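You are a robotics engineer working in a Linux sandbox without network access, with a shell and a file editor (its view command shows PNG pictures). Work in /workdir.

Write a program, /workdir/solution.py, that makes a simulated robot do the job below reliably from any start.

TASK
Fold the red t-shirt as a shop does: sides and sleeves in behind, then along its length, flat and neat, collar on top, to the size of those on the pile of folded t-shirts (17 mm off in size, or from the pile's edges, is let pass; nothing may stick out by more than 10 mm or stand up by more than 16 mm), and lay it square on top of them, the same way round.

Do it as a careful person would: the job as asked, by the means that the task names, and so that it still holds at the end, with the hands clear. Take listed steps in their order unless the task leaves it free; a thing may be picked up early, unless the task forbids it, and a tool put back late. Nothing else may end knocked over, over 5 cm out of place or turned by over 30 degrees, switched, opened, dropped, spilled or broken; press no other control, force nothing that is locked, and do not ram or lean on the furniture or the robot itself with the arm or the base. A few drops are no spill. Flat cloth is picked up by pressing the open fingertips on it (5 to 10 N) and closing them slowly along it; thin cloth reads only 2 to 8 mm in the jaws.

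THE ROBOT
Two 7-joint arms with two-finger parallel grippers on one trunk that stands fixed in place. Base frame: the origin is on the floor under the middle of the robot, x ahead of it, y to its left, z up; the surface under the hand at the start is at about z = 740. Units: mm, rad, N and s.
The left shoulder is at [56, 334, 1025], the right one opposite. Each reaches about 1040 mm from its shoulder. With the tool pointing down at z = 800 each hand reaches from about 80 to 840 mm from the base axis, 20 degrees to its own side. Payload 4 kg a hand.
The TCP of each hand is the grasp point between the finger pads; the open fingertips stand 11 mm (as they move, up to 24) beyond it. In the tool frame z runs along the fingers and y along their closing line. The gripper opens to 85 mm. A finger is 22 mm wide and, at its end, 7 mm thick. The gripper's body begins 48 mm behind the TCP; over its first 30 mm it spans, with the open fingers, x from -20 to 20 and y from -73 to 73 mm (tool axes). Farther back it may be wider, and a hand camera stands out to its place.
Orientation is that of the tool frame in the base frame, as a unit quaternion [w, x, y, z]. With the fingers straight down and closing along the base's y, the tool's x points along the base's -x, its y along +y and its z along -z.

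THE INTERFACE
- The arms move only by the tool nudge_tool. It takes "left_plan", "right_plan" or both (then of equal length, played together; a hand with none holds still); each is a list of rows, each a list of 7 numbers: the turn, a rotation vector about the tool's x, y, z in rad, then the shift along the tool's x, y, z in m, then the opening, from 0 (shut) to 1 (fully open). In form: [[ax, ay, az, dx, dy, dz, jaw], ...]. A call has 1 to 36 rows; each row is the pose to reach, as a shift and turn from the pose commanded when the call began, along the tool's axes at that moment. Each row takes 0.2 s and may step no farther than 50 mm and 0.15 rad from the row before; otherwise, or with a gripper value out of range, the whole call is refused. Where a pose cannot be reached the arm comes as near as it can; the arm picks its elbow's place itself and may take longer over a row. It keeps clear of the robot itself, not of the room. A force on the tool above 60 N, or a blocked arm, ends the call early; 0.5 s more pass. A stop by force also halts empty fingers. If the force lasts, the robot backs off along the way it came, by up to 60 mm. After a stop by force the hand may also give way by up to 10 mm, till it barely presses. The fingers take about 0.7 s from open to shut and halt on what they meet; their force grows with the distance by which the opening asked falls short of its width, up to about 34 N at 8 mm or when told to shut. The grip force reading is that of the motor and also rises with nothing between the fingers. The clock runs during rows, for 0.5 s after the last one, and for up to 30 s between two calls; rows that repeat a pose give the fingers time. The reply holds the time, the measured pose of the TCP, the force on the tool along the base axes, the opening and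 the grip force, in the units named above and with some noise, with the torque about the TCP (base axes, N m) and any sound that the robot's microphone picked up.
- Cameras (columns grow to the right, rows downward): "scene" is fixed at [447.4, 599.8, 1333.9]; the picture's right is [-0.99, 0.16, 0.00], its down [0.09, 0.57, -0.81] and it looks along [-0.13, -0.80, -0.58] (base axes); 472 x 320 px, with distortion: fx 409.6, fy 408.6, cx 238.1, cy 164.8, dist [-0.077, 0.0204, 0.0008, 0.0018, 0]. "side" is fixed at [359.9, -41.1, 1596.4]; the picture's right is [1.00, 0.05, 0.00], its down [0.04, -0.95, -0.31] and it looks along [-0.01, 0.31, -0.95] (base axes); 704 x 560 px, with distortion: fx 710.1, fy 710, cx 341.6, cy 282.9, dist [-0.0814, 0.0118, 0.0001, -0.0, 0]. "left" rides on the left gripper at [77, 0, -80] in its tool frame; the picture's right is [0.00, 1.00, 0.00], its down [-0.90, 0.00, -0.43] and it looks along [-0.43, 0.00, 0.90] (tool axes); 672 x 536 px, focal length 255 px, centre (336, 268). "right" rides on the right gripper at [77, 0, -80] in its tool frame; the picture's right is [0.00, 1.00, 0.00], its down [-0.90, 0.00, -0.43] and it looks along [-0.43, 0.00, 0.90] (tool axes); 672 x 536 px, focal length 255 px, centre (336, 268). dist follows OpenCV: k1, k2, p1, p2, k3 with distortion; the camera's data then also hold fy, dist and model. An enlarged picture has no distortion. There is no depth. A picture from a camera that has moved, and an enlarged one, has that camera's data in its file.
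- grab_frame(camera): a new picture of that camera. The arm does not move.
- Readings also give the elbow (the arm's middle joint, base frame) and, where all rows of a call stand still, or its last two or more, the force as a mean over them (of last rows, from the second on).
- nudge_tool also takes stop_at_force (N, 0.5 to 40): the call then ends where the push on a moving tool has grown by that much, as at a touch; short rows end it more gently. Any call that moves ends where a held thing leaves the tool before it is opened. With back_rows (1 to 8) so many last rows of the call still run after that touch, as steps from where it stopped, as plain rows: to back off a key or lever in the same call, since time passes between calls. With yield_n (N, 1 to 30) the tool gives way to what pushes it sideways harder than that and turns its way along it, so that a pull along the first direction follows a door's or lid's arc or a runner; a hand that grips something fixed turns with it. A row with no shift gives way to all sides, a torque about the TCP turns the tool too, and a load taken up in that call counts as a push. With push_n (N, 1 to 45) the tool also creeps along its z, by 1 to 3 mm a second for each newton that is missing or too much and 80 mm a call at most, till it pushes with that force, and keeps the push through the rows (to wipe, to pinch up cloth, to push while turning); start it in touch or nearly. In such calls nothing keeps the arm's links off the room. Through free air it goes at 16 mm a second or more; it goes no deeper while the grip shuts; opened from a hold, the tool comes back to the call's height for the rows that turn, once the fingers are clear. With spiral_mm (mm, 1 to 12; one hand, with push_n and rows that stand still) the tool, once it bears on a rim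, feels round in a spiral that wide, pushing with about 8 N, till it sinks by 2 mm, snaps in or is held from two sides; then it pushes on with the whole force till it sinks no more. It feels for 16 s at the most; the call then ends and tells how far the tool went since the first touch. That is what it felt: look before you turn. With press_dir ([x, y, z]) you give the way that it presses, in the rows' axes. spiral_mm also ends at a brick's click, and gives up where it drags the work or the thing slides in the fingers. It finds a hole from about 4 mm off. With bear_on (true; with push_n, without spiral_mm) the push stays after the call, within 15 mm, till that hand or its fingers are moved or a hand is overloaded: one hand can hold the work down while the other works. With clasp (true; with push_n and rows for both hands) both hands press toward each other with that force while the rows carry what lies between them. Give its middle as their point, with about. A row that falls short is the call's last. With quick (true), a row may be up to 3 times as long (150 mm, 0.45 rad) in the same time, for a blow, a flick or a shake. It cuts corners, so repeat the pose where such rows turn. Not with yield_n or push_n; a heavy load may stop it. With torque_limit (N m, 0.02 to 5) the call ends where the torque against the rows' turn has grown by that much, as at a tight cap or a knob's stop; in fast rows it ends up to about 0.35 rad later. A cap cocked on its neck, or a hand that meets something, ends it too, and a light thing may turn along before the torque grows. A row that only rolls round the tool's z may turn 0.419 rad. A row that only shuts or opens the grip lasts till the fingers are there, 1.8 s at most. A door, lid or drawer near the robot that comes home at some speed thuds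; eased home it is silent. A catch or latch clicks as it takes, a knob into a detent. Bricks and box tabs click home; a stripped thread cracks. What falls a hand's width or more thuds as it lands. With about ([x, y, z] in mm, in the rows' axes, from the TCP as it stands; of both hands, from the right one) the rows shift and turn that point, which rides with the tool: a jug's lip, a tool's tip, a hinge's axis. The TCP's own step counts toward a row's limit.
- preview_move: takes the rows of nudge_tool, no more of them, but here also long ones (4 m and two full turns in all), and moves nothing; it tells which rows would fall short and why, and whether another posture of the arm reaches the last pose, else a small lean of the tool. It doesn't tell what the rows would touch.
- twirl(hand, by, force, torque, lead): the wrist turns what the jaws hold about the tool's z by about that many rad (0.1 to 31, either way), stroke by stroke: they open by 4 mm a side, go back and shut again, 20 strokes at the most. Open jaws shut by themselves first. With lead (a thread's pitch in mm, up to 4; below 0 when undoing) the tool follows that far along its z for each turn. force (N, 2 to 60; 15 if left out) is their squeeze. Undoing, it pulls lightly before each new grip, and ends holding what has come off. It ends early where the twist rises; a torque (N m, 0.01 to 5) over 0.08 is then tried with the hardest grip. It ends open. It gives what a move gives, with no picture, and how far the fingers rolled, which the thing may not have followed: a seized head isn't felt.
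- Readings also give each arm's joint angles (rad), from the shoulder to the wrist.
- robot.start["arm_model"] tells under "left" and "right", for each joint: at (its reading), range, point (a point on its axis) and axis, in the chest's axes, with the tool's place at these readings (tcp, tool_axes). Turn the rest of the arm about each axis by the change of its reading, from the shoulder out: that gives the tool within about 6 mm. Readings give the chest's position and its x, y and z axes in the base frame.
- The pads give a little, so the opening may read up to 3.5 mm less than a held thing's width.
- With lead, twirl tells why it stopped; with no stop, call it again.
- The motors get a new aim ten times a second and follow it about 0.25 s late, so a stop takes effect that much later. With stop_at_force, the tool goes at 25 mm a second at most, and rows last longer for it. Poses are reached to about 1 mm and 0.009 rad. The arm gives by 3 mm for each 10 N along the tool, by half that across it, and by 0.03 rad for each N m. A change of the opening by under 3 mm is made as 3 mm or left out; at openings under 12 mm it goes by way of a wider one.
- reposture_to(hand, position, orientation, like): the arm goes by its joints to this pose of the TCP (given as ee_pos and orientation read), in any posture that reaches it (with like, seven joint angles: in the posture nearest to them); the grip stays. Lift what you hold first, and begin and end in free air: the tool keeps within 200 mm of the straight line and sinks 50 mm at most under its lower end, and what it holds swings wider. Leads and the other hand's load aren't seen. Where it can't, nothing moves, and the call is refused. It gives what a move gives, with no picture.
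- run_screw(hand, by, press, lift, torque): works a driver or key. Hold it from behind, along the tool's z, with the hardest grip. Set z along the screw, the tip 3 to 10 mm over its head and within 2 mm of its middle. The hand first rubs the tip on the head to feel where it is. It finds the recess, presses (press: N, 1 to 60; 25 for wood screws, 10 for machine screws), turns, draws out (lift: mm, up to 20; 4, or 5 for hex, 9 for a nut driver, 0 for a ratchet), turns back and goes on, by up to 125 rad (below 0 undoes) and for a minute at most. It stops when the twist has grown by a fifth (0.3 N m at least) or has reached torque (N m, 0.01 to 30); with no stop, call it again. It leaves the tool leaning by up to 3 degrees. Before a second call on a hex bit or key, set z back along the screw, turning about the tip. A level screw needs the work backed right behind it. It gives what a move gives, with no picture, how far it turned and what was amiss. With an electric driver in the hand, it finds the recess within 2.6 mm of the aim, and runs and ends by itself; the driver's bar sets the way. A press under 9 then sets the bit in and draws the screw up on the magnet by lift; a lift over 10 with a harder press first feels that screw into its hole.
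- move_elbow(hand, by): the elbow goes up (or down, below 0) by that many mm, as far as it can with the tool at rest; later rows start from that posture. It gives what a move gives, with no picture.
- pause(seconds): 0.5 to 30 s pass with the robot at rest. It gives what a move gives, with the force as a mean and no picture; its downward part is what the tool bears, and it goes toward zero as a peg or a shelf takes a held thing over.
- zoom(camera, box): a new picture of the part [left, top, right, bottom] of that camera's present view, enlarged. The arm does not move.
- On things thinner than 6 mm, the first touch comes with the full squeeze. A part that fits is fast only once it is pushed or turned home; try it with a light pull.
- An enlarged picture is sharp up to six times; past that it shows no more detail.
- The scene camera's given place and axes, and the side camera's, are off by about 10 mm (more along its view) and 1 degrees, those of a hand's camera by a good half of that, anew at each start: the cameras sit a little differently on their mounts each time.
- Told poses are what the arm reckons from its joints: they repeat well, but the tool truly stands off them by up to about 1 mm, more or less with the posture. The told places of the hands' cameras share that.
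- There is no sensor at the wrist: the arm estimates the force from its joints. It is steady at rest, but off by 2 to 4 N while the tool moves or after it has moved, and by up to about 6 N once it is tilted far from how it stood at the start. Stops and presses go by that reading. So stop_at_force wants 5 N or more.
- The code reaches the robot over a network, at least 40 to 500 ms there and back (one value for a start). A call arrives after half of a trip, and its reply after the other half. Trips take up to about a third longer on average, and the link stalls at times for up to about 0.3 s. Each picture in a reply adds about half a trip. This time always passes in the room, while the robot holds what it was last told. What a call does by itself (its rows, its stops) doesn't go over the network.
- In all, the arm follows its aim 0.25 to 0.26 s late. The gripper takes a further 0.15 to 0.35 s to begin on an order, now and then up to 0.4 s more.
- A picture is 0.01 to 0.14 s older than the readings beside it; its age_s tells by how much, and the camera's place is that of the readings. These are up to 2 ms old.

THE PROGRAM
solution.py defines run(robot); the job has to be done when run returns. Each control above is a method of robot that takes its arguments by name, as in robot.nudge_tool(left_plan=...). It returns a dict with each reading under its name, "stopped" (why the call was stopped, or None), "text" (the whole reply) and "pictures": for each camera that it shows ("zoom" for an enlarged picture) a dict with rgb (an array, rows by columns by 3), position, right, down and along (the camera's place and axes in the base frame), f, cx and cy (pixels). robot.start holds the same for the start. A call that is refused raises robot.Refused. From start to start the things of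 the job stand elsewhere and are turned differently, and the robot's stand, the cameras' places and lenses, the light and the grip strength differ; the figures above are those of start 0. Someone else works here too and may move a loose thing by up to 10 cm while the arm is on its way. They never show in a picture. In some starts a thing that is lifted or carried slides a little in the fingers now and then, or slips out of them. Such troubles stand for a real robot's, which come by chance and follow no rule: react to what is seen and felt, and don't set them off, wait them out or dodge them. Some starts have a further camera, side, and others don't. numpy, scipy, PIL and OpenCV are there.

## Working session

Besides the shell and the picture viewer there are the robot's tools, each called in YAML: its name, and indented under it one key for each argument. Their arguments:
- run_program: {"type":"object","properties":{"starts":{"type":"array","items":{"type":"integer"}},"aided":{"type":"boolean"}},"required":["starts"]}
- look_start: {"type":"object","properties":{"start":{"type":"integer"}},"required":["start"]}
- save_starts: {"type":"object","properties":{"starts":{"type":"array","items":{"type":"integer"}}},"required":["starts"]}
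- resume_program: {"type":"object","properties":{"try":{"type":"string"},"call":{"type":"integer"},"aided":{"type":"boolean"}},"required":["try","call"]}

Start 0 reads:
time_s: 0.0
left_ee_pos: [397.9, 229.7, 1094.7]
left_orientation: [0.001, 0.001, 1.0, -0.001]
left_ft_force: [0.0, 0.0, 0.0]
left_moment: [0.0, 0.0, 0.0]
left_gripper_width: 85.2
left_grasp_force: 0.0
left_joint angles: [-0.714, 0.613, -1.731, 1.574, 0.607, 1.658, 2.152]
left_elbow: [230.9, 495.0, 1372.9]
right_ee_pos: [534.3, -97.4, 997.6]
right_orientation: [0.0, 0.0, 1.0, 0.0]
right_ft_force: [0.0, 0.0, 0.0]
right_moment: [0.0, 0.0, 0.0]
right_gripper_width: 85.2
right_grasp_force: 0.1
right_joint angles: [0.164, 0.62, -0.539, 1.237, 0.309, 1.365, 2.459]
right_elbow: [299.0, -296.9, 1369.0]
chest position: [0.2, -0.1, 1024.9]
chest axes: [[1.0, 0.0, 0.0], [0.0, 1.0, 0.0], [0.0, 0.0, 1.0]]
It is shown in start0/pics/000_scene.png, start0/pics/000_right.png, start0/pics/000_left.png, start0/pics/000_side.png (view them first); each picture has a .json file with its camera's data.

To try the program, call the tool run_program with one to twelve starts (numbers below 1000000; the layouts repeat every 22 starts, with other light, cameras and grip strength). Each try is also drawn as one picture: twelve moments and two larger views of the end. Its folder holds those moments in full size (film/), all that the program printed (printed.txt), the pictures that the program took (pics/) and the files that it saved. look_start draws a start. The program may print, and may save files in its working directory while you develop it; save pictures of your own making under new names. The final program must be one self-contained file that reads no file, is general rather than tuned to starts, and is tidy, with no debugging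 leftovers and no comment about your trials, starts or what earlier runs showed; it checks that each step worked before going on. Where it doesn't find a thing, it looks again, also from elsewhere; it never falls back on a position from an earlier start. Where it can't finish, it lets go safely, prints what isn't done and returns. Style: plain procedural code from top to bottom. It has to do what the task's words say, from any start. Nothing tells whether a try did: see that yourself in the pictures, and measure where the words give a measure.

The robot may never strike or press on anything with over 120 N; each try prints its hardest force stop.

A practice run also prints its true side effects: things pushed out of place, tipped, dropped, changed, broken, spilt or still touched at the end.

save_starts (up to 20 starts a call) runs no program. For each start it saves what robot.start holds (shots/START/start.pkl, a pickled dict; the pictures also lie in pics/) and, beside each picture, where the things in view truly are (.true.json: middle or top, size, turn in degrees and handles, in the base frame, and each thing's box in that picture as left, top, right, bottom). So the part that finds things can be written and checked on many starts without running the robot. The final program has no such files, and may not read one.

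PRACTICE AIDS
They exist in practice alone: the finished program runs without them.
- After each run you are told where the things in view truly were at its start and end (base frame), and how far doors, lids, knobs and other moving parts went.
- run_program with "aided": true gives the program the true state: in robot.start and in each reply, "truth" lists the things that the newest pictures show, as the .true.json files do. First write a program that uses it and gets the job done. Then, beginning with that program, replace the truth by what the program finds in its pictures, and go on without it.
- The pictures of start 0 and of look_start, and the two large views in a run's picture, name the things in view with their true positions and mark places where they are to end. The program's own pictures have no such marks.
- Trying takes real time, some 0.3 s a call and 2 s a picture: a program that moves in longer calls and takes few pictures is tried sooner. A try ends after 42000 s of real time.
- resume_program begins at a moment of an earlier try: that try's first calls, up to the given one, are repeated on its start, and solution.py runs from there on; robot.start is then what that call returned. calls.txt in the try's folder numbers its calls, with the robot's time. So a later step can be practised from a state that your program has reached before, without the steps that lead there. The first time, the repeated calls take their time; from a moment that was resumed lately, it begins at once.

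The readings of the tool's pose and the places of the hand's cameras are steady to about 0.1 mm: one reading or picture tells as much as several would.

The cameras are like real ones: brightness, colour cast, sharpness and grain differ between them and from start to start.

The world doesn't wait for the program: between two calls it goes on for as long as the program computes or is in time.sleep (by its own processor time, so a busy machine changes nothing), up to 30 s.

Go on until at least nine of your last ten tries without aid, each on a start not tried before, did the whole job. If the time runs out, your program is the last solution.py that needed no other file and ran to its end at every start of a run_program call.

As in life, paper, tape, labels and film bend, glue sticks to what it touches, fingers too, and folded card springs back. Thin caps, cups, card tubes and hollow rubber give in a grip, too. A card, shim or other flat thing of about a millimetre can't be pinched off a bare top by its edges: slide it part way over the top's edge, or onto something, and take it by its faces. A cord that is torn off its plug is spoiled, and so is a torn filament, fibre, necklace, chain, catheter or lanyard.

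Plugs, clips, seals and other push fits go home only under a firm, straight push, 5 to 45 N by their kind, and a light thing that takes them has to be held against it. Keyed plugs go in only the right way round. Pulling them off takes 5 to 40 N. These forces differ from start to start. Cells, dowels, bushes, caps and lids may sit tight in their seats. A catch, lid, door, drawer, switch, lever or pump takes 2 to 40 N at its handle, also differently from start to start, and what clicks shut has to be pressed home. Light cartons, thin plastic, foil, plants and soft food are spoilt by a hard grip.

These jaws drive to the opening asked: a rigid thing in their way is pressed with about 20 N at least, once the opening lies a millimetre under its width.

```bash
cd /workdir; ls -laR . | head -50; for f in start0/pics/*.json; do echo $f; cat $f; echo; done; nproc; free -g; python3 -c "import cv2, numpy, scipy; print(cv2.__version__, numpy.__version__, scipy.__version__)"
```

```text
.:
total 16
drwxr-xr-x  4 agent agent 4096 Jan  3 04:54 .
drwxr-xr-x 22 root  root  4096 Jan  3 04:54 ..
drwxr-xr-x  2 agent agent 4096 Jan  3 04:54 pics
drwxr-xr-x  3 agent agent 4096 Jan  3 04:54 start0

./pics:
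total 8
drwxr-xr-x 2 agent agent 4096 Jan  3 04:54 .
drwxr-xr-x 4 agent agent 4096 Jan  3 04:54 ..

./start0:
total 12
drwxr-xr-x 3 agent agent 4096 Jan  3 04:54 .
drwxr-xr-x 4 agent agent 4096 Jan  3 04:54 ..
drwxr-xr-x 2 agent agent 4096 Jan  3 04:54 pics

./start0/pics:
total 1604
drwxr-xr-x 2 agent agent   4096 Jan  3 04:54 .
drwxr-xr-x 3 agent agent   4096 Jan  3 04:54 ..
-rw-r--r-- 1 agent agent    191 Jan  1  1970 000_left.json
-rw-r--r-- 1 agent agent 502583 Jan  1  1970 000_left.png
-rw-r--r-- 1 agent agent    190 Jan  1  1970 000_right.json
-rw-r--r-- 1 agent agent 461935 Jan  1  1970 000_right.png
-rw-r--r-- 1 agent agent    272 Jan  1  1970 000_scene.json
-rw-r--r-- 1 agent agent 193206 Jan  1  1970 000_scene.png
-rw-r--r-- 1 agent agent    271 Jan  1  1970 000_side.json
-rw-r--r-- 1 agent agent 454291 Jan  1  1970 000_side.png
start0/pics/000_left.json
{"position": [321.4, 228.8, 1174.3], "right": [0.0002, 1.0, -0.0006], "down": [0.9016, 0.0, 0.4325], "along": [0.4325, -0.0006, -0.9016], "f": 254.7, "cx": 336.0, "cy": 268.0, "age_s": 0.028}
start0/pics/000_right.json
{"position": [457.9, -97.6, 1077.7], "right": [-0.0019, 1.0, 0.0], "down": [0.9021, 0.0018, 0.4315], "along": [0.4315, 0.0009, -0.9021], "f": 254.7, "cx": 336.0, "cy": 268.0, "age_s": 0.032}
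start0/pics/000_scene.json
{"position": [447.4, 599.8, 1333.9], "right": [-0.9869, 0.161, 0.0], "down": [0.0935, 0.5728, -0.8144], "along": [-0.1311, -0.8037, -0.5803], "f": 409.6, "cx": 238.1, "cy": 164.8, "fy": 408.6, "dist": [-0.077, 0.0204, 0.0008, 0.0018, 0], "model": "radial", "age_s": 0.053}
start0/pics/000_side.json
{"position": [359.9, -41.1, 1596.4], "right": [0.9989, 0.0469, 0.0], "down": [0.0447, -0.9511, -0.3055], "along": [-0.0143, 0.3052, -0.9522], "f": 710.1, "cx": 341.6, "cy": 282.9, "fy": 710.0, "dist": [-0.0814, 0.0118, 0.0001, -0.0, 0], "model": "radial", "age_s": 0.025}
2
               total        used        free      shared  buff/cache   available
Mem:               3           0           3           0           0           3
Swap:              0           0           0
4.12.0 2.3.5 1.16.1
```

View /workdir/start0/pics/000_scene.png

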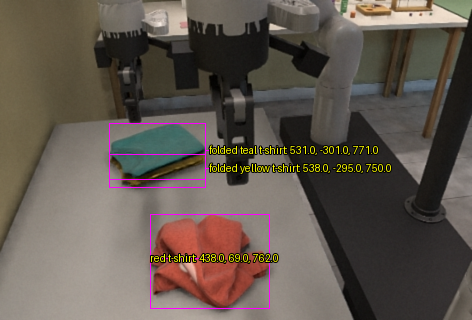

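View /workdir/start0/pics/000_side.png

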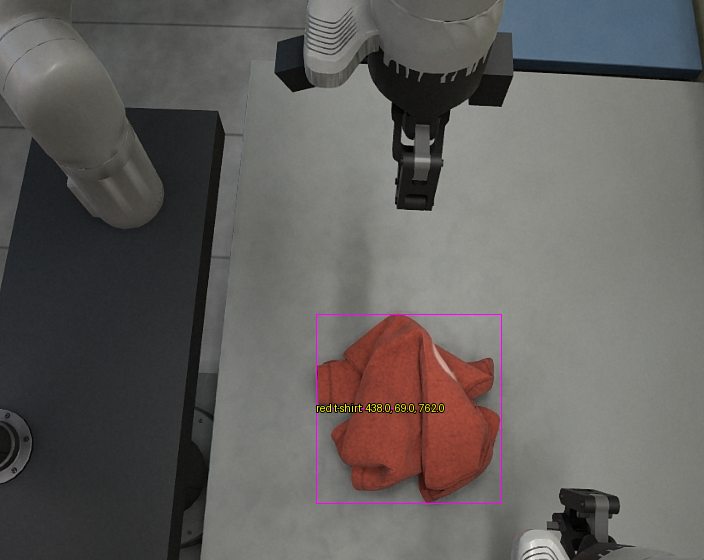

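View /workdir/start0/pics/000_left.png

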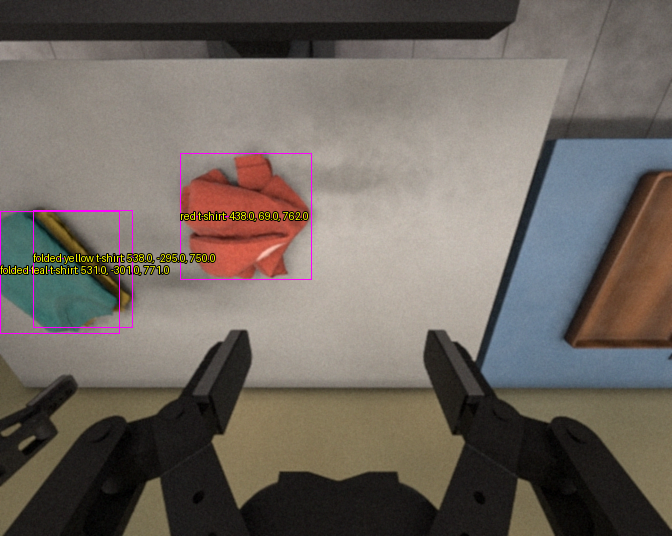

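View /workdir/start0/pics/000_right.png

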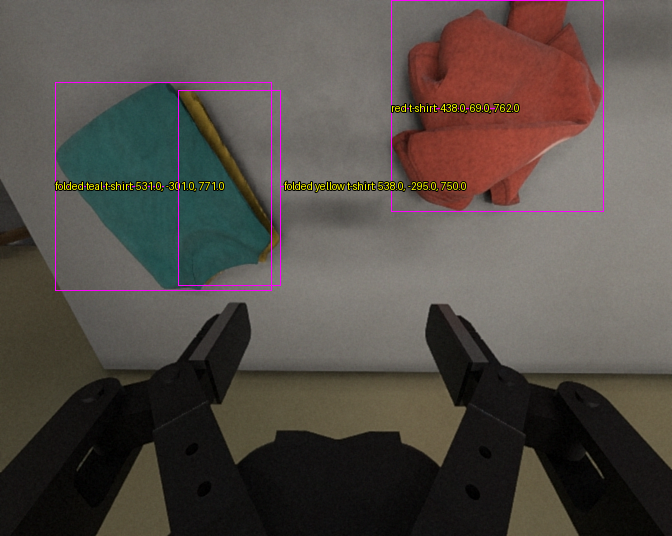

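save_starts:
  starts: [0,1,2,3,4,5,6,7,8,9,10,11,12,13,14,15,16,17,18,19]

```text
shots/0: start.pkl, pics/000_scene.true.json, pics/000_right.true.json, pics/000_left.true.json, pics/000_side.true.json
shots/1: start.pkl, pics/000_scene.true.json, pics/000_right.true.json, pics/000_left.true.json, pics/000_side.true.json
shots/2: start.pkl, pics/000_scene.true.json, pics/000_right.true.json, pics/000_left.true.json, pics/000_side.true.json
shots/3: start.pkl, pics/000_scene.true.json, pics/000_right.true.json, pics/000_left.true.json, pics/000_side.true.json
shots/4: start.pkl, pics/000_scene.true.json, pics/000_right.true.json, pics/000_left.true.json, pics/000_side.true.json
shots/5: start.pkl, pics/000_scene.true.json, pics/000_right.true.json, pics/000_left.true.json, pics/000_side.true.json
shots/6: start.pkl, pics/000_scene.true.json, pics/000_right.true.json, pics/000_left.true.json, pics/000_side.true.json
shots/7: start.pkl, pics/000_scene.true.json, pics/000_right.true.json, pics/000_left.true.json, pics/000_side.true.json
shots/8: start.pkl, pics/000_scene.true.json, pics/000_right.true.json, pics/000_left.true.json, pics/000_side.true.json
shots/9: start.pkl, pics/000_scene.true.json, pics/000_right.true.json, pics/000_left.true.json, pics/000_side.true.json
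shots/10: start.pkl, pics/000_scene.true.json, pics/000_right.true.json, pics/000_left.true.json, pics/000_side.true.json
shots/11: start.pkl, pics/000_scene.true.json, pics/000_right.true.json, pics/000_left.true.json, pics/000_side.true.json
shots/12: start.pkl, pics/000_scene.true.json, pics/000_right.true.json, pics/000_left.true.json, pics/000_side.true.json
shots/13: start.pkl, pics/000_scene.true.json, pics/000_right.true.json, pics/000_left.true.json, pics/000_side.true.json
shots/14: start.pkl, pics/000_scene.true.json, pics/000_right.true.json, pics/000_left.true.json, pics/000_side.true.json
shots/15: start.pkl, pics/000_scene.true.json, pics/000_right.true.json, pics/000_left.true.json, pics/000_side.true.json
shots/16: start.pkl, pics/000_scene.true.json, pics/000_right.true.json, pics/000_left.true.json, pics/000_side.true.json
shots/17: start.pkl, pics/000_scene.true.json, pics/000_right.true.json, pics/000_left.true.json, pics/000_side.true.json
shots/18: start.pkl, pics/000_scene.true.json, pics/000_right.true.json, pics/000_left.true.json, pics/000_side.true.json
shots/19: start.pkl, pics/000_scene.true.json, pics/000_right.true.json, pics/000_left.true.json, pics/000_side.true.json
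```

save_starts:
  starts: [20,21]

```text
shots/20: start.pkl, pics/000_scene.true.json, pics/000_right.true.json, pics/000_left.true.json, pics/000_side.true.json
shots/21: start.pkl, pics/000_scene.true.json, pics/000_right.true.json, pics/000_left.true.json, pics/000_side.true.json
```

```bash
cd /workdir; ls shots/0/pics; cat shots/0/pics/000_scene.true.json; echo; python3 -c "
import pickle,json,numpy as np
d=pickle.load(open('shots/0/start.pkl','rb'))
for k,v in d.items():
    if k=='pictures':
        for c,p in v.items(): print(c,{kk:(vv if kk!='rgb' else vv.shape) for kk,vv in p.items()})
    else: print(k,':',v)
for s in range(22):
    d=pickle.load(open(f'shots/{s}/start.pkl','rb'))
    print(s,d['left_ee_pos'],d['right_ee_pos'],d['left_orientation'],d['right_orientation'],d['chest position'],[ (c,p['rgb'].shape[:2],np.round(p['position']).tolist()) for c,p in d['pictures'].items() if c in('scene','side')])
    seen={}
    for c in d['pictures']:
        t=json.load(open(f'shots/{s}/pics/000_{c}.true.json'))
        for o in (t if isinstance(t,list) else t.get('things')):
            seen[o['name']]={k:v for k,v in o.items() if k not in('box','name')}
    for k,v in seen.items(): print('    ',k,v)
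"
```

```text
000_left.json
000_left.png
000_left.true.json
000_right.json
000_right.png
000_right.true.json
000_scene.json
000_scene.png
000_scene.true.json
000_side.json
000_side.png
000_side.true.json
{"time_s": 0.0, "things": [{"name": "red t-shirt", "centre": [438.0, 69.0, 762.0], "corners": [[319.0, 115.0, 755.0], [375.0, -24.0, 742.0], [529.0, 29.0, 750.0], [419.0, 182.0, 760.0]], "top_z": 810.0, "own_corners": [[389.0, 51.0, 745.0], [405.0, 64.0, 742.0], [487.0, 21.0, 741.0], [338.0, 126.0, 741.0]], "lies_open": 0.23, "neck": [475.0, 122.0, 742.0], "box": [150, 214, 269, 308]}, {"name": "folded teal t-shirt", "centre": [531.0, -301.0, 771.0], "size": [189.0, 229.0, 21.0], "yaw": -65.0, "tilt": 0, "foot_top_z": [761.0, 782.0], "box": [109, 123, 205, 179]}, {"name": "folded yellow t-shirt", "centre": [538.0, -295.0, 750.0], "size": [189.0, 229.0, 21.0], "yaw": -68.0, "tilt": 0, "foot_top_z": [738.0, 762.0], "box": [109, 154, 205, 187]}]}
stopped : None
text : time_s: 0.0
left_ee_pos: [397.9, 229.7, 1094.7]
left_orientation: [0.001, 0.001, 1.0, -0.001]
left_ft_force: [0.0, 0.0, 0.0]
left_moment: [0.0, 0.0, 0.0]
left_gripper_width: 85.2
left_grasp_force: 0.0
left_joint angles: [-0.714, 0.613, -1.731, 1.574, 0.607, 1.658, 2.152]
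left_elbow: [230.9, 495.0, 1372.9]
right_ee_pos: [534.3, -97.4, 997.6]
right_orientation: [0.0, 0.0, 1.0, 0.0]
right_ft_force: [0.0, 0.0, 0.0]
right_moment: [0.0, 0.0, 0.0]
right_gripper_width: 85.2
right_grasp_force: 0.1
right_joint angles: [0.164, 0.62, -0.539, 1.237, 0.309, 1.365, 2.459]
right_elbow: [299.0, -296.9, 1369.0]
chest position: [0.2, -0.1, 1024.9]
chest axes: [[1.0, 0.0, 0.0], [0.0, 1.0, 0.0], [0.0, 0.0, 1.0]]
time_s : 0.0
left_ee_pos : [397.9, 229.7, 1094.7]
left_orientation : [0.001, 0.001, 1.0, -0.001]
left_ft_force : [0.0, 0.0, 0.0]
left_moment : [0.0, 0.0, 0.0]
left_gripper_width : 85.2
left_grasp_force : 0.0
left_joint angles : [-0.714, 0.613, -1.731, 1.574, 0.607, 1.658, 2.152]
left_elbow : [230.9, 495.0, 1372.9]
right_ee_pos : [534.3, -97.4, 997.6]
right_orientation : [0.0, 0.0, 1.0, 0.0]
right_ft_force : [0.0, 0.0, 0.0]
right_moment : [0.0, 0.0, 0.0]
right_gripper_width : 85.2
right_grasp_force : 0.1
right_joint angles : [0.164, 0.62, -0.539, 1.237, 0.309, 1.365, 2.459]
right_elbow : [299.0, -296.9, 1369.0]
chest position : [0.2, -0.1, 1024.9]
chest axes : [[1.0, 0.0, 0.0], [0.0, 1.0, 0.0], [0.0, 0.0, 1.0]]
scene {'position': array([ 447.4,  599.8, 1333.9]), 'right': array([-0.9869,  0.161 ,  0.    ]), 'down': array([ 0.0935,  0.5728, -0.8144]), 'along': array([-0.1311, -0.8037, -0.5803]), 'f': 409.6, 'cx': 238.1, 'cy': 164.8, 'fy': 408.6, 'dist': array([-0.077 ,  0.0204,  0.0008,  0.0018,  0.    ]), 'model': 'radial', 'age_s': 0.053, 'rgb': (320, 472, 3)}
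right {'position': array([ 457.9,  -97.6, 1077.7]), 'right': array([-0.0019,  1.    ,  0.    ]), 'down': array([0.9021, 0.0018, 0.4315]), 'along': array([ 4.315e-01,  9.000e-04, -9.021e-01]), 'f': 254.7, 'cx': 336.0, 'cy': 268.0, 'age_s': 0.032, 'rgb': (536, 672, 3)}
left {'position': array([ 321.4,  228.8, 1174.3]), 'right': array([ 2.e-04,  1.e+00, -6.e-04]), 'down': array([0.9016, 0.    , 0.4325]), 'along': array([ 4.325e-01, -6.000e-04, -9.016e-01]), 'f': 254.7, 'cx': 336.0, 'cy': 268.0, 'age_s': 0.028, 'rgb': (536, 672, 3)}
side {'position': array([ 359.9,  -41.1, 1596.4]), 'right': array([0.9989, 0.0469, 0.    ]), 'down': array([ 0.0447, -0.9511, -0.3055]), 'along': array([-0.0143,  0.3052, -0.9522]), 'f': 710.1, 'cx': 341.6, 'cy': 282.9, 'fy': 710.0, 'dist': array([-0.0814,  0.0118,  0.0001, -0.    ,  0.    ]), 'model': 'radial', 'age_s': 0.025, 'rgb': (560, 704, 3)}
arm_model : {'left': {'at': [-0.71332, 0.61331, -1.73119, 1.57411, 0.60772, 1.65859, 2.15182], 'range': [[-3.05433, 3.05433], [-2.19911, 2.19911], [-3.05433, 3.05433], [0.03491, 2.53073], [-3.05433, 3.05433], [-2.04204, 2.04204], [-3.05433, 3.05433]], 'point': [[60.0, 330.0, -128.4], [56.5, 334.1, 0.0], [143.9, 418.1, 172.0], [230.9, 494.7, 347.7], [340.1, 318.5, 369.9], [397.7, 230.1, 379.4], [397.8, 229.9, 211.9]], 'axis': [[0.0, 0.0, -1.0], [-0.6543, 0.7562, 0.0], [0.4352, 0.3766, 0.8178], [0.715, 0.4074, -0.5682], [0.5457, -0.8332, 0.0892], [0.8365, 0.5479, 0.0008], [0.0015, -0.0009, -1.0]], 'slides': [False, False, False, False, False, False, False], 'tcp': [398.0, 229.7, 69.9], 'tool_axes': [[-1.0, 0.0011, -0.0015], [0.0011, 1.0, -0.0009], [0.0015, -0.0009, -1.0]]}, 'right': {'at': [0.16476, 0.61942, -0.53896, 1.23744, 0.3098, 1.36502, 2.45934], 'range': [[-3.05433, 3.05433], [-2.19911, 2.19911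], [-3.05433, 3.05433], [0.03491, 2.53073], [-3.05433, 3.05433], [-2.04204, 2.04204], [-3.05433, 3.05433]], 'point': [[60.0, -330.0, -128.4], [60.9, -335.3, 0.0], [182.4, -321.6, 171.3], [299.4, -296.6, 344.5], [454.1, -162.8, 303.8], [534.4, -97.3, 282.2], [534.4, -97.2, 114.7]], 'axis': [[0.0, 0.0, 1.0], [-0.164, 0.9865, 0.0], [-0.5727, -0.0952, -0.8142], [-0.5529, 0.7781, 0.2979], [-0.7593, -0.6178, 0.2044], [-0.6312, 0.7756, -0.0005], [-0.0003, 0.0004, 1.0]], 'slides': [False, False, False, False, False, False, False], 'tcp': [534.4, -97.3, -27.3], 'tool_axes': [[-1.0, -0.0009, -0.0003], [-0.0009, 1.0, -0.0004], [0.0003, -0.0004, -1.0]]}}
0 [397.9, 229.7, 1094.7] [534.3, -97.4, 997.6] [0.001, 0.001, 1.0, -0.001] [0.0, 0.0, 1.0, 0.0] [0.2, -0.1, 1024.9] [('scene', (320, 472), [447.0, 600.0, 1334.0]), ('side', (560, 704), [360.0, -41.0, 1596.0])]
     red t-shirt {'centre': [438.0, 69.0, 762.0], 'corners': [[319.0, 115.0, 755.0], [375.0, -24.0, 742.0], [529.0, 29.0, 750.0], [419.0, 182.0, 760.0]], 'top_z': 810.0, 'own_corners': [[389.0, 51.0, 745.0], [405.0, 64.0, 742.0], [487.0, 21.0, 741.0], [338.0, 126.0, 741.0]], 'lies_open': 0.23, 'neck': [475.0, 122.0, 742.0]}
     folded teal t-shirt {'centre': [531.0, -301.0, 771.0], 'size': [189.0, 229.0, 21.0], 'yaw': -65.0, 'tilt': 0, 'foot_top_z': [761.0, 782.0]}
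     folded yellow t-shirt {'centre': [538.0, -295.0, 750.0], 'size': [189.0, 229.0, 21.0], 'yaw': -68.0, 'tilt': 0, 'foot_top_z': [738.0, 762.0]}
1 [445.0, 116.4, 1035.4] [528.3, -338.3, 993.1] [0.0, -0.001, 1.0, 0.0] [0.001, 0.0, 1.0, 0.0] [0.1, -0.2, 1024.8] [('scene', (320, 472), [791.0, 186.0, 1486.0]), ('side', (560, 704), [255.0, -215.0, 1573.0])]
     red t-shirt {'centre': [601.0, -105.0, 762.0], 'corners': [[494.0, -35.0, 755.0], [519.0, -183.0, 742.0], [682.0, -163.0, 750.0], [606.0, 10.0, 760.0]], 'top_z': 809.0, 'own_corners': [[549.0, -112.0, 745.0], [567.0, -103.0, 742.0], [639.0, -161.0, 741.0], [515.0, -28.0, 741.0]], 'lies_open': 0.23, 'neck': [648.0, -60.0, 742.0]}
     folded teal t-shirt {'centre': [638.0, -524.0, 771.0], 'size': [189.0, 229.0, 21.0], 'yaw': -69.0, 'tilt': 0, 'foot_top_z': [761.0, 782.0]}
     folded yellow t-shirt {'centre': [646.0, -516.0, 750.0], 'size': [189.0, 229.0, 21.0], 'yaw': -71.0, 'tilt': 0, 'foot_top_z': [738.0, 762.0]}
2 [503.7, 373.2, 1008.3] [447.1, -108.7, 1066.9] [0.001, 0.001, 1.0, 0.0] [0.001, 0.0, 1.0, 0.0] [-0.1, -0.2, 1024.8] [('scene', (320, 472), [235.0, 575.0, 1467.0]), ('side', (560, 704), [370.0, -77.0, 1977.0])]
     red t-shirt {'centre': [540.0, 145.0, 762.0], 'corners': [[424.0, 199.0, 755.0], [471.0, 56.0, 742.0], [628.0, 100.0, 750.0], [528.0, 260.0, 760.0]], 'top_z': 810.0, 'own_corners': [[490.0, 130.0, 745.0], [507.0, 142.0, 742.0], [586.0, 95.0, 741.0], [443.0, 209.0, 741.0]], 'lies_open': 0.23, 'neck': [580.0, 197.0, 742.0]}
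     folded teal t-shirt {'centre': [587.0, -322.0, 771.0], 'size': [189.0, 229.0, 21.0], 'yaw': -92.0, 'tilt': 0, 'foot_top_z': [761.0, 782.0]}
     folded yellow t-shirt {'centre': [597.0, -321.0, 750.0], 'size': [189.0, 229.0, 21.0], 'yaw': -95.0, 'tilt': 0, 'foot_top_z': [738.0, 762.0]}
3 [495.3, 385.0, 1013.3] [452.4, -81.5, 1058.1] [0.001, -0.001, 1.0, 0.0] [0.0, -0.001, 1.0, 0.001] [0.0, 0.0, 1024.8] [('scene', (320, 472), [771.0, -151.0, 1460.0]), ('side', (560, 704), [378.0, -126.0, 1949.0])]
     red t-shirt {'centre': [553.0, 156.0, 762.0], 'corners': [[444.0, 223.0, 755.0], [474.0, 76.0, 742.0], [636.0, 101.0, 750.0], [546.0, 275.0, 753.0]], 'top_z': 810.0, 'own_corners': [[501.0, 147.0, 745.0], [520.0, 157.0, 742.0], [593.0, 101.0, 741.0], [464.0, 231.0, 741.0]], 'lies_open': 0.23, 'neck': [599.0, 203.0, 742.0]}
     folded teal t-shirt {'centre': [441.0, -292.0, 771.0], 'size': [189.0, 229.0, 21.0], 'yaw': -108.0, 'tilt': 0, 'foot_top_z': [761.0, 782.0]}
     folded yellow t-shirt {'centre': [451.0, -291.0, 750.0], 'size': [189.0, 229.0, 21.0], 'yaw': -110.0, 'tilt': 0, 'foot_top_z': [738.0, 762.0]}
4 [532.0, 110.6, 1015.1] [497.7, -381.8, 1038.6] [0.0, 0.0, 1.0, 0.0] [0.001, 0.0, 1.0, -0.001] [-0.0, -0.2, 1024.9] [('scene', (320, 472), [688.0, -462.0, 1506.0]), ('side', (560, 704), [281.0, -58.0, 1640.0])]
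     red t-shirt {'centre': [546.0, -129.0, 762.0], 'corners': [[423.0, -95.0, 755.0], [493.0, -228.0, 742.0], [641.0, -159.0, 750.0], [515.0, -18.0, 760.0]], 'top_z': 809.0, 'own_corners': [[499.0, -152.0, 745.0], [514.0, -137.0, 742.0], [600.0, -171.0, 741.0], [440.0, -82.0, 741.0]], 'lies_open': 0.22, 'neck': [577.0, -72.0, 742.0]}
     folded teal t-shirt {'centre': [576.0, -537.0, 771.0], 'size': [189.0, 229.0, 21.0], 'yaw': -63.0, 'tilt': 0, 'foot_top_z': [761.0, 782.0]}
     folded yellow t-shirt {'centre': [582.0, -533.0, 750.0], 'size': [189.0, 229.0, 21.0], 'yaw': -65.0, 'tilt': 0, 'foot_top_z': [738.0, 762.0]}
5 [501.1, 210.4, 1036.1] [466.4, -278.1, 1083.2] [0.0, -0.001, 1.0, 0.0] [0.0, 0.0, 1.0, 0.0] [-0.1, -0.0, 1024.8] [('scene', (320, 472), [693.0, -433.0, 1492.0]), ('side', (560, 704), [269.0, -28.0, 1629.0])]
     red t-shirt {'centre': [610.0, 16.0, 762.0], 'corners': [[496.0, 74.0, 755.0], [539.0, -70.0, 742.0], [697.0, -32.0, 750.0], [602.0, 131.0, 760.0]], 'top_z': 810.0, 'own_corners': [[560.0, 3.0, 745.0], [577.0, 14.0, 742.0], [655.0, -35.0, 741.0], [516.0, 84.0, 741.0]], 'lies_open': 0.23, 'neck': [652.0, 66.0, 742.0]}
     folded teal t-shirt {'centre': [540.0, -384.0, 771.0], 'size': [189.0, 229.0, 21.0], 'yaw': -114.0, 'tilt': 0, 'foot_top_z': [761.0, 782.0]}
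     folded yellow t-shirt {'centre': [549.0, -380.0, 750.0], 'size': [189.0, 229.0, 21.0], 'yaw': -117.0, 'tilt': 0, 'foot_top_z': [738.0, 762.0]}
6 [376.5, -7.4, 1020.5] [486.6, -482.0, 1047.9] [0.0, 0.0, 1.0, 0.0] [0.0, 0.0, 1.0, 0.0] [0.1, 0.0, 1024.7] [('scene', (320, 472), [196.0, -604.0, 1478.0]), ('side', (560, 704), [580.0, -137.0, 1617.0])]
     red t-shirt {'centre': [564.0, -197.0, 762.0], 'corners': [[470.0, -111.0, 755.0], [472.0, -261.0, 742.0], [635.0, -267.0, 750.0], [587.0, -85.0, 760.0]], 'top_z': 810.0, 'own_corners': [[512.0, -196.0, 745.0], [532.0, -190.0, 742.0], [593.0, -259.0, 741.0], [491.0, -108.0, 741.0]], 'lies_open': 0.23, 'neck': [618.0, -160.0, 742.0]}
     folded teal t-shirt {'centre': [529.0, -536.0, 771.0], 'size': [189.0, 229.0, 21.0], 'yaw': -76.0, 'tilt': 0, 'foot_top_z': [761.0, 782.0]}
     folded yellow t-shirt {'centre': [539.0, -524.0, 750.0], 'size': [189.0, 229.0, 21.0], 'yaw': -79.0, 'tilt': 0, 'foot_top_z': [738.0, 762.0]}
7 [482.0, 250.5, 1072.5] [502.4, -207.3, 1033.4] [0.0, 0.0, 1.0, 0.0] [0.0, 0.0, 1.0, 0.0] [-0.1, 0.1, 1024.8] [('scene', (320, 472), [809.0, -426.0, 1379.0]), ('side', (560, 704), [385.0, -64.0, 1624.0])]
     red t-shirt {'centre': [580.0, 66.0, 762.0], 'corners': [[477.0, 141.0, 755.0], [495.0, -8.0, 742.0], [658.0, 5.0, 750.0], [591.0, 180.0, 760.0]], 'top_z': 810.0, 'own_corners': [[528.0, 61.0, 745.0], [547.0, 69.0, 742.0], [615.0, 8.0, 741.0], [498.0, 147.0, 741.0]], 'lies_open': 0.23, 'neck': [630.0, 109.0, 742.0]}
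     folded teal t-shirt {'centre': [638.0, -275.0, 771.0], 'size': [189.0, 229.0, 21.0], 'yaw': -114.0, 'tilt': 0, 'foot_top_z': [761.0, 782.0]}
     folded yellow t-shirt {'centre': [647.0, -270.0, 750.0], 'size': [189.0, 229.0, 21.0], 'yaw': -117.0, 'tilt': 0, 'foot_top_z': [738.0, 762.0]}
8 [508.9, 191.5, 993.9] [493.5, -227.4, 996.5] [0.001, 0.0, 1.0, 0.0] [0.0, -0.001, 1.0, 0.0] [-0.1, 0.1, 1024.9] [('scene', (320, 472), [318.0, 551.0, 1333.0]), ('side', (560, 704), [269.0, -19.0, 1625.0])]
     red t-shirt {'centre': [477.0, -17.0, 762.0], 'corners': [[371.0, -55.0, 742.0], [527.0, -103.0, 750.0], [528.0, 85.0, 760.0], [408.0, 90.0, 755.0]], 'top_z': 810.0, 'own_corners': [[427.0, -3.0, 745.0], [448.0, -2.0, 742.0], [489.0, -84.0, 741.0], [430.0, 88.0, 741.0]], 'lies_open': 0.23, 'neck': [539.0, 4.0, 742.0]}
     folded teal t-shirt {'centre': [386.0, -342.0, 771.0], 'size': [189.0, 229.0, 21.0], 'yaw': -73.0, 'tilt': 0, 'foot_top_z': [761.0, 782.0]}
     folded yellow t-shirt {'centre': [395.0, -331.0, 750.0], 'size': [189.0, 229.0, 21.0], 'yaw': -76.0, 'tilt': 0, 'foot_top_z': [738.0, 762.0]}
9 [376.3, 8.6, 1035.1] [470.2, -415.0, 1007.7] [0.001, -0.001, 1.0, -0.001] [0.0, 0.0, 1.0, 0.001] [-0.0, -0.1, 1024.8] [('scene', (320, 472), [184.0, -584.0, 1442.0]), ('side', (560, 704), [497.0, -150.0, 1952.0])]
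     red t-shirt {'centre': [454.0, -148.0, 762.0], 'corners': [[348.0, -185.0, 742.0], [504.0, -234.0, 750.0], [506.0, -46.0, 760.0], [386.0, -40.0, 755.0]], 'top_z': 810.0, 'own_corners': [[404.0, -133.0, 745.0], [425.0, -133.0, 742.0], [465.0, -215.0, 741.0], [408.0, -42.0, 741.0]], 'lies_open': 0.23, 'neck': [516.0, -127.0, 742.0]}
     folded teal t-shirt {'centre': [580.0, -483.0, 771.0], 'size': [189.0, 229.0, 21.0], 'yaw': -110.0, 'tilt': 0, 'foot_top_z': [761.0, 782.0]}
     folded yellow t-shirt {'centre': [589.0, -480.0, 750.0], 'size': [189.0, 229.0, 21.0], 'yaw': -112.0, 'tilt': 0, 'foot_top_z': [738.0, 762.0]}
10 [453.1, 76.5, 1088.2] [486.5, -242.0, 1073.1] [-0.001, 0.0, 1.0, 0.0] [0.001, 0.0, 1.0, 0.001] [0.1, -0.0, 1024.8] [('scene', (320, 472), [62.0, -350.0, 1433.0]), ('side', (560, 704), [648.0, -122.0, 1557.0])]
     red t-shirt {'centre': [552.0, -36.0, 762.0], 'corners': [[426.0, -14.0, 755.0], [508.0, -140.0, 742.0], [649.0, -57.0, 750.0], [511.0, 71.0, 760.0]], 'top_z': 809.0, 'own_corners': [[507.0, -63.0, 745.0], [520.0, -48.0, 742.0], [609.0, -73.0, 741.0], [442.0, 1.0, 741.0]], 'lies_open': 0.23, 'neck': [577.0, 24.0, 742.0]}
     folded teal t-shirt {'centre': [449.0, -464.0, 771.0], 'size': [189.0, 229.0, 21.0], 'yaw': -89.0, 'tilt': 0, 'foot_top_z': [761.0, 782.0]}
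     folded yellow t-shirt {'centre': [459.0, -460.0, 750.0], 'size': [189.0, 229.0, 21.0], 'yaw': -91.0, 'tilt': 0, 'foot_top_z': [738.0, 762.0]}
11 [530.9, 117.5, 993.7] [515.5, -357.4, 1006.5] [0.001, -0.001, 1.0, -0.001] [0.001, 0.0, 1.0, 0.0] [-0.0, -0.2, 1024.8] [('scene', (320, 472), [752.0, -552.0, 1402.0]), ('side', (560, 704), [863.0, -92.0, 1904.0])]
     red t-shirt {'centre': [625.0, -95.0, 762.0], 'corners': [[509.0, -39.0, 755.0], [555.0, -182.0, 742.0], [713.0, -141.0, 750.0], [605.0, 23.0, 753.0]], 'top_z': 809.0, 'own_corners': [[574.0, -109.0, 745.0], [592.0, -97.0, 742.0], [670.0, -146.0, 741.0], [529.0, -30.0, 741.0]], 'lies_open': 0.23, 'neck': [666.0, -44.0, 742.0]}
     folded teal t-shirt {'centre': [676.0, -420.0, 771.0], 'size': [189.0, 229.0, 21.0], 'yaw': -68.0, 'tilt': 0, 'foot_top_z': [761.0, 782.0]}
     folded yellow t-shirt {'centre': [684.0, -412.0, 750.0], 'size': [189.0, 229.0, 21.0], 'yaw': -71.0, 'tilt': 0, 'foot_top_z': [738.0, 762.0]}
12 [449.8, 94.9, 1085.4] [425.2, -338.9, 1070.5] [0.0, 0.0, 1.0, 0.0] [0.0, 0.0, 1.0, 0.0] [0.0, -0.0, 1024.8] [('scene', (320, 472), [99.0, -474.0, 1485.0]), ('side', (560, 704), [635.0, -99.0, 1596.0])]
     red t-shirt {'centre': [518.0, -172.0, 762.0], 'corners': [[434.0, -77.0, 755.0], [420.0, -226.0, 742.0], [582.0, -249.0, 750.0], [553.0, -63.0, 760.0]], 'top_z': 810.0, 'own_corners': [[467.0, -166.0, 745.0], [487.0, -162.0, 742.0], [540.0, -237.0, 741.0], [456.0, -75.0, 741.0]], 'lies_open': 0.23, 'neck': [576.0, -141.0, 742.0]}
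     folded teal t-shirt {'centre': [465.0, -430.0, 771.0], 'size': [189.0, 229.0, 21.0], 'yaw': -58.0, 'tilt': 0, 'foot_top_z': [761.0, 782.0]}
     folded yellow t-shirt {'centre': [470.0, -425.0, 750.0], 'size': [189.0, 229.0, 21.0], 'yaw': -60.0, 'tilt': 0, 'foot_top_z': [738.0, 762.0]}
13 [508.3, 192.1, 1014.5] [444.5, -312.3, 1043.8] [0.001, -0.001, 1.0, 0.0] [0.0, 0.0, 1.0, 0.0] [0.1, -0.1, 1024.8] [('scene', (320, 472), [-2.0, -427.0, 1289.0]), ('side', (560, 704), [556.0, 9.0, 1646.0])]
     red t-shirt {'centre': [618.0, -124.0, 762.0], 'corners': [[523.0, -39.0, 755.0], [527.0, -189.0, 742.0], [690.0, -193.0, 750.0], [640.0, -12.0, 760.0]], 'top_z': 809.0, 'own_corners': [[566.0, -124.0, 745.0], [586.0, -117.0, 742.0], [648.0, -186.0, 741.0], [545.0, -35.0, 741.0]], 'lies_open': 0.23, 'neck': [672.0, -87.0, 742.0]}
     folded teal t-shirt {'centre': [545.0, -408.0, 771.0], 'size': [189.0, 229.0, 21.0], 'yaw': -113.0, 'tilt': 0, 'foot_top_z': [761.0, 782.0]}
     folded yellow t-shirt {'centre': [554.0, -404.0, 750.0], 'size': [189.0, 229.0, 21.0], 'yaw': -116.0, 'tilt': 0, 'foot_top_z': [738.0, 762.0]}
14 [452.7, -80.6, 1101.3] [457.1, -597.6, 1026.2] [0.0, 0.0, 1.0, 0.0] [0.001, -0.001, 1.0, 0.001] [-0.2, -0.1, 1024.8] [('scene', (320, 472), [54.0, -693.0, 1477.0]), ('side', (560, 704), [577.0, -263.0, 1660.0])]
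     red t-shirt {'centre': [494.0, -371.0, 762.0], 'corners': [[394.0, -423.0, 742.0], [555.0, -450.0, 750.0], [532.0, -263.0, 760.0], [412.0, -274.0, 755.0]], 'top_z': 809.0, 'own_corners': [[442.0, -364.0, 745.0], [463.0, -360.0, 742.0], [515.0, -437.0, 741.0], [434.0, -273.0, 741.0]], 'lies_open': 0.23, 'neck': [552.0, -342.0, 742.0]}
     folded teal t-shirt {'centre': [497.0, -727.0, 771.0], 'size': [189.0, 229.0, 21.0], 'yaw': -115.0, 'tilt': 0, 'foot_top_z': [761.0, 782.0]}
     folded yellow t-shirt {'centre': [506.0, -722.0, 750.0], 'size': [189.0, 229.0, 21.0], 'yaw': -118.0, 'tilt': 0, 'foot_top_z': [738.0, 762.0]}
15 [495.2, 224.1, 1041.7] [475.2, -263.9, 1081.9] [-0.003, -0.002, 1.0, -0.002] [0.001, 0.0, 1.0, -0.001] [-0.0, -0.1, 1024.9] [('scene', (320, 472), [6.0, -409.0, 1350.0]), ('side', (560, 704), [668.0, 44.0, 1620.0])]
     red t-shirt {'centre': [523.0, -53.0, 762.0], 'corners': [[427.0, 30.0, 755.0], [433.0, -120.0, 742.0], [596.0, -121.0, 750.0], [536.0, 66.0, 753.0]], 'top_z': 810.0, 'own_corners': [[471.0, -54.0, 745.0], [491.0, -47.0, 742.0], [554.0, -114.0, 741.0], [448.0, 35.0, 741.0]], 'lies_open': 0.23, 'neck': [576.0, -15.0, 742.0]}
     folded teal t-shirt {'centre': [611.0, -383.0, 771.0], 'size': [189.0, 229.0, 21.0], 'yaw': -68.0, 'tilt': 0, 'foot_top_z': [761.0, 782.0]}
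     folded yellow t-shirt {'centre': [619.0, -375.0, 750.0], 'size': [189.0, 229.0, 21.0], 'yaw': -71.0, 'tilt': 0, 'foot_top_z': [738.0, 762.0]}
16 [449.6, 99.1, 1043.6] [484.4, -246.7, 1021.1] [0.0, -0.001, 1.0, 0.0] [0.0, 0.0, 1.0, 0.0] [0.1, 0.0, 1025.0] [('scene', (320, 472), [787.0, 328.0, 1369.0]), ('side', (560, 704), [386.0, -142.0, 1578.0])]
     red t-shirt {'centre': [627.0, -117.0, 762.0], 'corners': [[514.0, -58.0, 755.0], [555.0, -202.0, 742.0], [714.0, -165.0, 750.0], [620.0, -2.0, 760.0]], 'top_z': 810.0, 'own_corners': [[577.0, -129.0, 745.0], [594.0, -118.0, 742.0], [671.0, -169.0, 741.0], [534.0, -49.0, 741.0]], 'lies_open': 0.23, 'neck': [670.0, -67.0, 742.0]}
     folded teal t-shirt {'centre': [664.0, -405.0, 771.0], 'size': [189.0, 229.0, 21.0], 'yaw': -92.0, 'tilt': 0, 'foot_top_z': [761.0, 782.0]}
     folded yellow t-shirt {'centre': [674.0, -403.0, 750.0], 'size': [189.0, 229.0, 21.0], 'yaw': -94.0, 'tilt': 0, 'foot_top_z': [738.0, 762.0]}
17 [431.0, 161.6, 1090.7] [524.4, -142.5, 999.6] [0.001, -0.001, 1.0, 0.0] [-0.001, 0.0, 1.0, 0.0] [0.1, 0.2, 1024.7] [('scene', (320, 472), [668.0, -321.0, 1470.0]), ('side', (560, 704), [183.0, 104.0, 1554.0])]
     red t-shirt {'centre': [586.0, -8.0, 762.0], 'corners': [[474.0, 53.0, 755.0], [512.0, -92.0, 742.0], [672.0, -58.0, 750.0], [572.0, 111.0, 753.0]], 'top_z': 809.0, 'own_corners': [[535.0, -19.0, 745.0], [553.0, -9.0, 742.0], [629.0, -61.0, 741.0], [494.0, 62.0, 741.0]], 'lies_open': 0.23, 'neck': [630.0, 41.0, 742.0]}
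     folded teal t-shirt {'centre': [537.0, -431.0, 771.0], 'size': [189.0, 229.0, 21.0], 'yaw': -97.0, 'tilt': 0, 'foot_top_z': [761.0, 782.0]}
     folded yellow t-shirt {'centre': [547.0, -435.0, 750.0], 'size': [189.0, 229.0, 21.0], 'yaw': -100.0, 'tilt': 0, 'foot_top_z': [738.0, 762.0]}
18 [524.2, 144.0, 1031.8] [486.5, -242.9, 1051.8] [0.001, -0.001, 1.0, 0.0] [0.001, 0.0, 1.0, 0.0] [-0.1, 0.1, 1024.7] [('scene', (320, 472), [859.0, -255.0, 1476.0]), ('side', (560, 704), [394.0, -20.0, 1950.0])]
     red t-shirt {'centre': [658.0, -118.0, 762.0], 'corners': [[551.0, -48.0, 755.0], [577.0, -196.0, 742.0], [739.0, -175.0, 750.0], [662.0, -3.0, 760.0]], 'top_z': 810.0, 'own_corners': [[606.0, -125.0, 745.0], [625.0, -116.0, 742.0], [696.0, -174.0, 741.0], [571.0, -41.0, 741.0]], 'lies_open': 0.23, 'neck': [705.0, -73.0, 742.0]}
     folded teal t-shirt {'centre': [636.0, -457.0, 771.0], 'size': [189.0, 229.0, 21.0], 'yaw': -79.0, 'tilt': 0, 'foot_top_z': [761.0, 782.0]}
     folded yellow t-shirt {'centre': [647.0, -445.0, 750.0], 'size': [189.0, 229.0, 21.0], 'yaw': -82.0, 'tilt': 0, 'foot_top_z': [738.0, 762.0]}
19 [490.0, 235.2, 1044.7] [472.1, -269.9, 1063.0] [0.0, 0.0, 1.0, 0.0] [0.001, 0.0, 1.0, 0.0] [0.1, 0.0, 1024.8] [('scene', (320, 472), [738.0, 350.0, 1468.0]), ('side', (560, 704), [189.0, 80.0, 1619.0])]
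     red t-shirt {'centre': [549.0, -81.0, 762.0], 'corners': [[434.0, -24.0, 755.0], [477.0, -167.0, 742.0], [636.0, -128.0, 750.0], [540.0, 34.0, 760.0]], 'top_z': 810.0, 'own_corners': [[498.0, -94.0, 745.0], [516.0, -83.0, 742.0], [593.0, -132.0, 741.0], [454.0, -14.0, 741.0]], 'lies_open': 0.23, 'neck': [590.0, -30.0, 742.0]}
     folded teal t-shirt {'centre': [566.0, -488.0, 771.0], 'size': [189.0, 229.0, 21.0], 'yaw': -83.0, 'tilt': 0, 'foot_top_z': [761.0, 782.0]}
     folded yellow t-shirt {'centre': [578.0, -478.0, 750.0], 'size': [189.0, 229.0, 21.0], 'yaw': -85.0, 'tilt': 0, 'foot_top_z': [738.0, 762.0]}
20 [523.3, 146.5, 1005.1] [478.9, -257.7, 1072.2] [0.001, 0.0, 1.0, 0.001] [0.001, 0.0, 1.0, 0.0] [-0.0, -0.0, 1024.6] [('scene', (320, 472), [729.0, 339.0, 1403.0]), ('side', (560, 704), [186.0, 25.0, 1577.0])]
     red t-shirt {'centre': [562.0, 15.0, 762.0], 'corners': [[444.0, 63.0, 755.0], [497.0, -77.0, 742.0], [653.0, -26.0, 750.0], [536.0, 131.0, 753.0]], 'top_z': 810.0, 'own_corners': [[513.0, -2.0, 745.0], [529.0, 10.0, 742.0], [610.0, -34.0, 741.0], [463.0, 74.0, 741.0]], 'lies_open': 0.23, 'neck': [600.0, 68.0, 742.0]}
     folded teal t-shirt {'centre': [526.0, -443.0, 771.0], 'size': [189.0, 229.0, 21.0], 'yaw': -106.0, 'tilt': 0, 'foot_top_z': [761.0, 782.0]}
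     folded yellow t-shirt {'centre': [536.0, -443.0, 750.0], 'size': [189.0, 229.0, 21.0], 'yaw': -108.0, 'tilt': 0, 'foot_top_z': [738.0, 762.0]}
21 [505.8, 197.7, 1031.0] [477.0, -261.1, 1009.7] [-0.001, 0.0, 1.0, 0.0] [0.0, 0.0, 1.0, 0.0] [0.0, -0.0, 1024.8] [('scene', (320, 472), [143.0, -342.0, 1469.0]), ('side', (560, 704), [684.0, 62.0, 1579.0])]
     red t-shirt {'centre': [579.0, 23.0, 762.0], 'corners': [[475.0, -18.0, 742.0], [632.0, -62.0, 750.0], [622.0, 134.0, 753.0], [508.0, 128.0, 755.0]], 'top_z': 810.0, 'own_corners': [[529.0, 36.0, 745.0], [549.0, 37.0, 742.0], [593.0, -44.0, 741.0], [530.0, 127.0, 741.0]], 'lies_open': 0.23, 'neck': [640.0, 46.0, 742.0]}
     folded teal t-shirt {'centre': [572.0, -369.0, 771.0], 'size': [189.0, 229.0, 21.0], 'yaw': -81.0, 'tilt': 0, 'foot_top_z': [761.0, 782.0]}
     folded yellow t-shirt {'centre': [583.0, -358.0, 750.0], 'size': [189.0, 229.0, 21.0], 'yaw': -84.0, 'tilt': 0, 'foot_top_z': [738.0, 762.0]}
```

```bash
cd /workdir; mkdir -p tmp; cat > mont.py <<'E'
import sys,cv2,numpy as np
def mont(files,out,cols=4,w=480,labels=None):
    ims=[]
    for i,f in enumerate(files):
        im=cv2.imread(f) if isinstance(f,str) else f
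        h=int(im.shape[0]*w/im.shape[1]); im=cv2.resize(im,(w,h),interpolation=cv2.INTER_AREA)
        cv2.putText(im,(labels[i] if labels else (f[-24:] if isinstance(f,str) else str(i))),(3,14),0,0.45,(0,255,255),1); ims.append(im)
    H=max(i.shape[0] for i in ims)
    ims=[np.pad(i,((0,H-i.shape[0]),(0,0),(0,0))) for i in ims]
    while len(ims)%cols: ims.append(ims[0]*0)
    cv2.imwrite(out,np.vstack([np.hstack(ims[i:i+cols]) for i in range(0,len(ims),cols)]))
if __name__=='__main__':
    mont(sys.argv[4:],sys.argv[1],int(sys.argv[2]),int(sys.argv[3]))
E
python3 mont.py tmp/m1.jpg 5 380 $(for s in $(seq 0 21); do echo shots/$s/pics/000_side.png; done)
python3 mont.py tmp/m2.jpg 5 380 $(for s in $(seq 0 21); do echo shots/$s/pics/000_left.png; done)
python3 mont.py tmp/m3.jpg 5 380 $(for s in $(seq 0 21); do echo shots/$s/pics/000_scene.png; done); pip list 2>/dev/null; which gcc g++ cc clang tcc rustc
```

```text
which: no gcc in (/usr/local/sbin:/usr/local/bin:/usr/sbin:/usr/bin:/sbin:/bin)
which: no g++ in (/usr/local/sbin:/usr/local/bin:/usr/sbin:/usr/bin:/sbin:/bin)
which: no cc in (/usr/local/sbin:/usr/local/bin:/usr/sbin:/usr/bin:/sbin:/bin)
which: no clang in (/usr/local/sbin:/usr/local/bin:/usr/sbin:/usr/bin:/sbin:/bin)
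which: no tcc in (/usr/local/sbin:/usr/local/bin:/usr/sbin:/usr/bin:/sbin:/bin)
which: no rustc in (/usr/local/sbin:/usr/local/bin:/usr/sbin:/usr/bin:/sbin:/bin)
```

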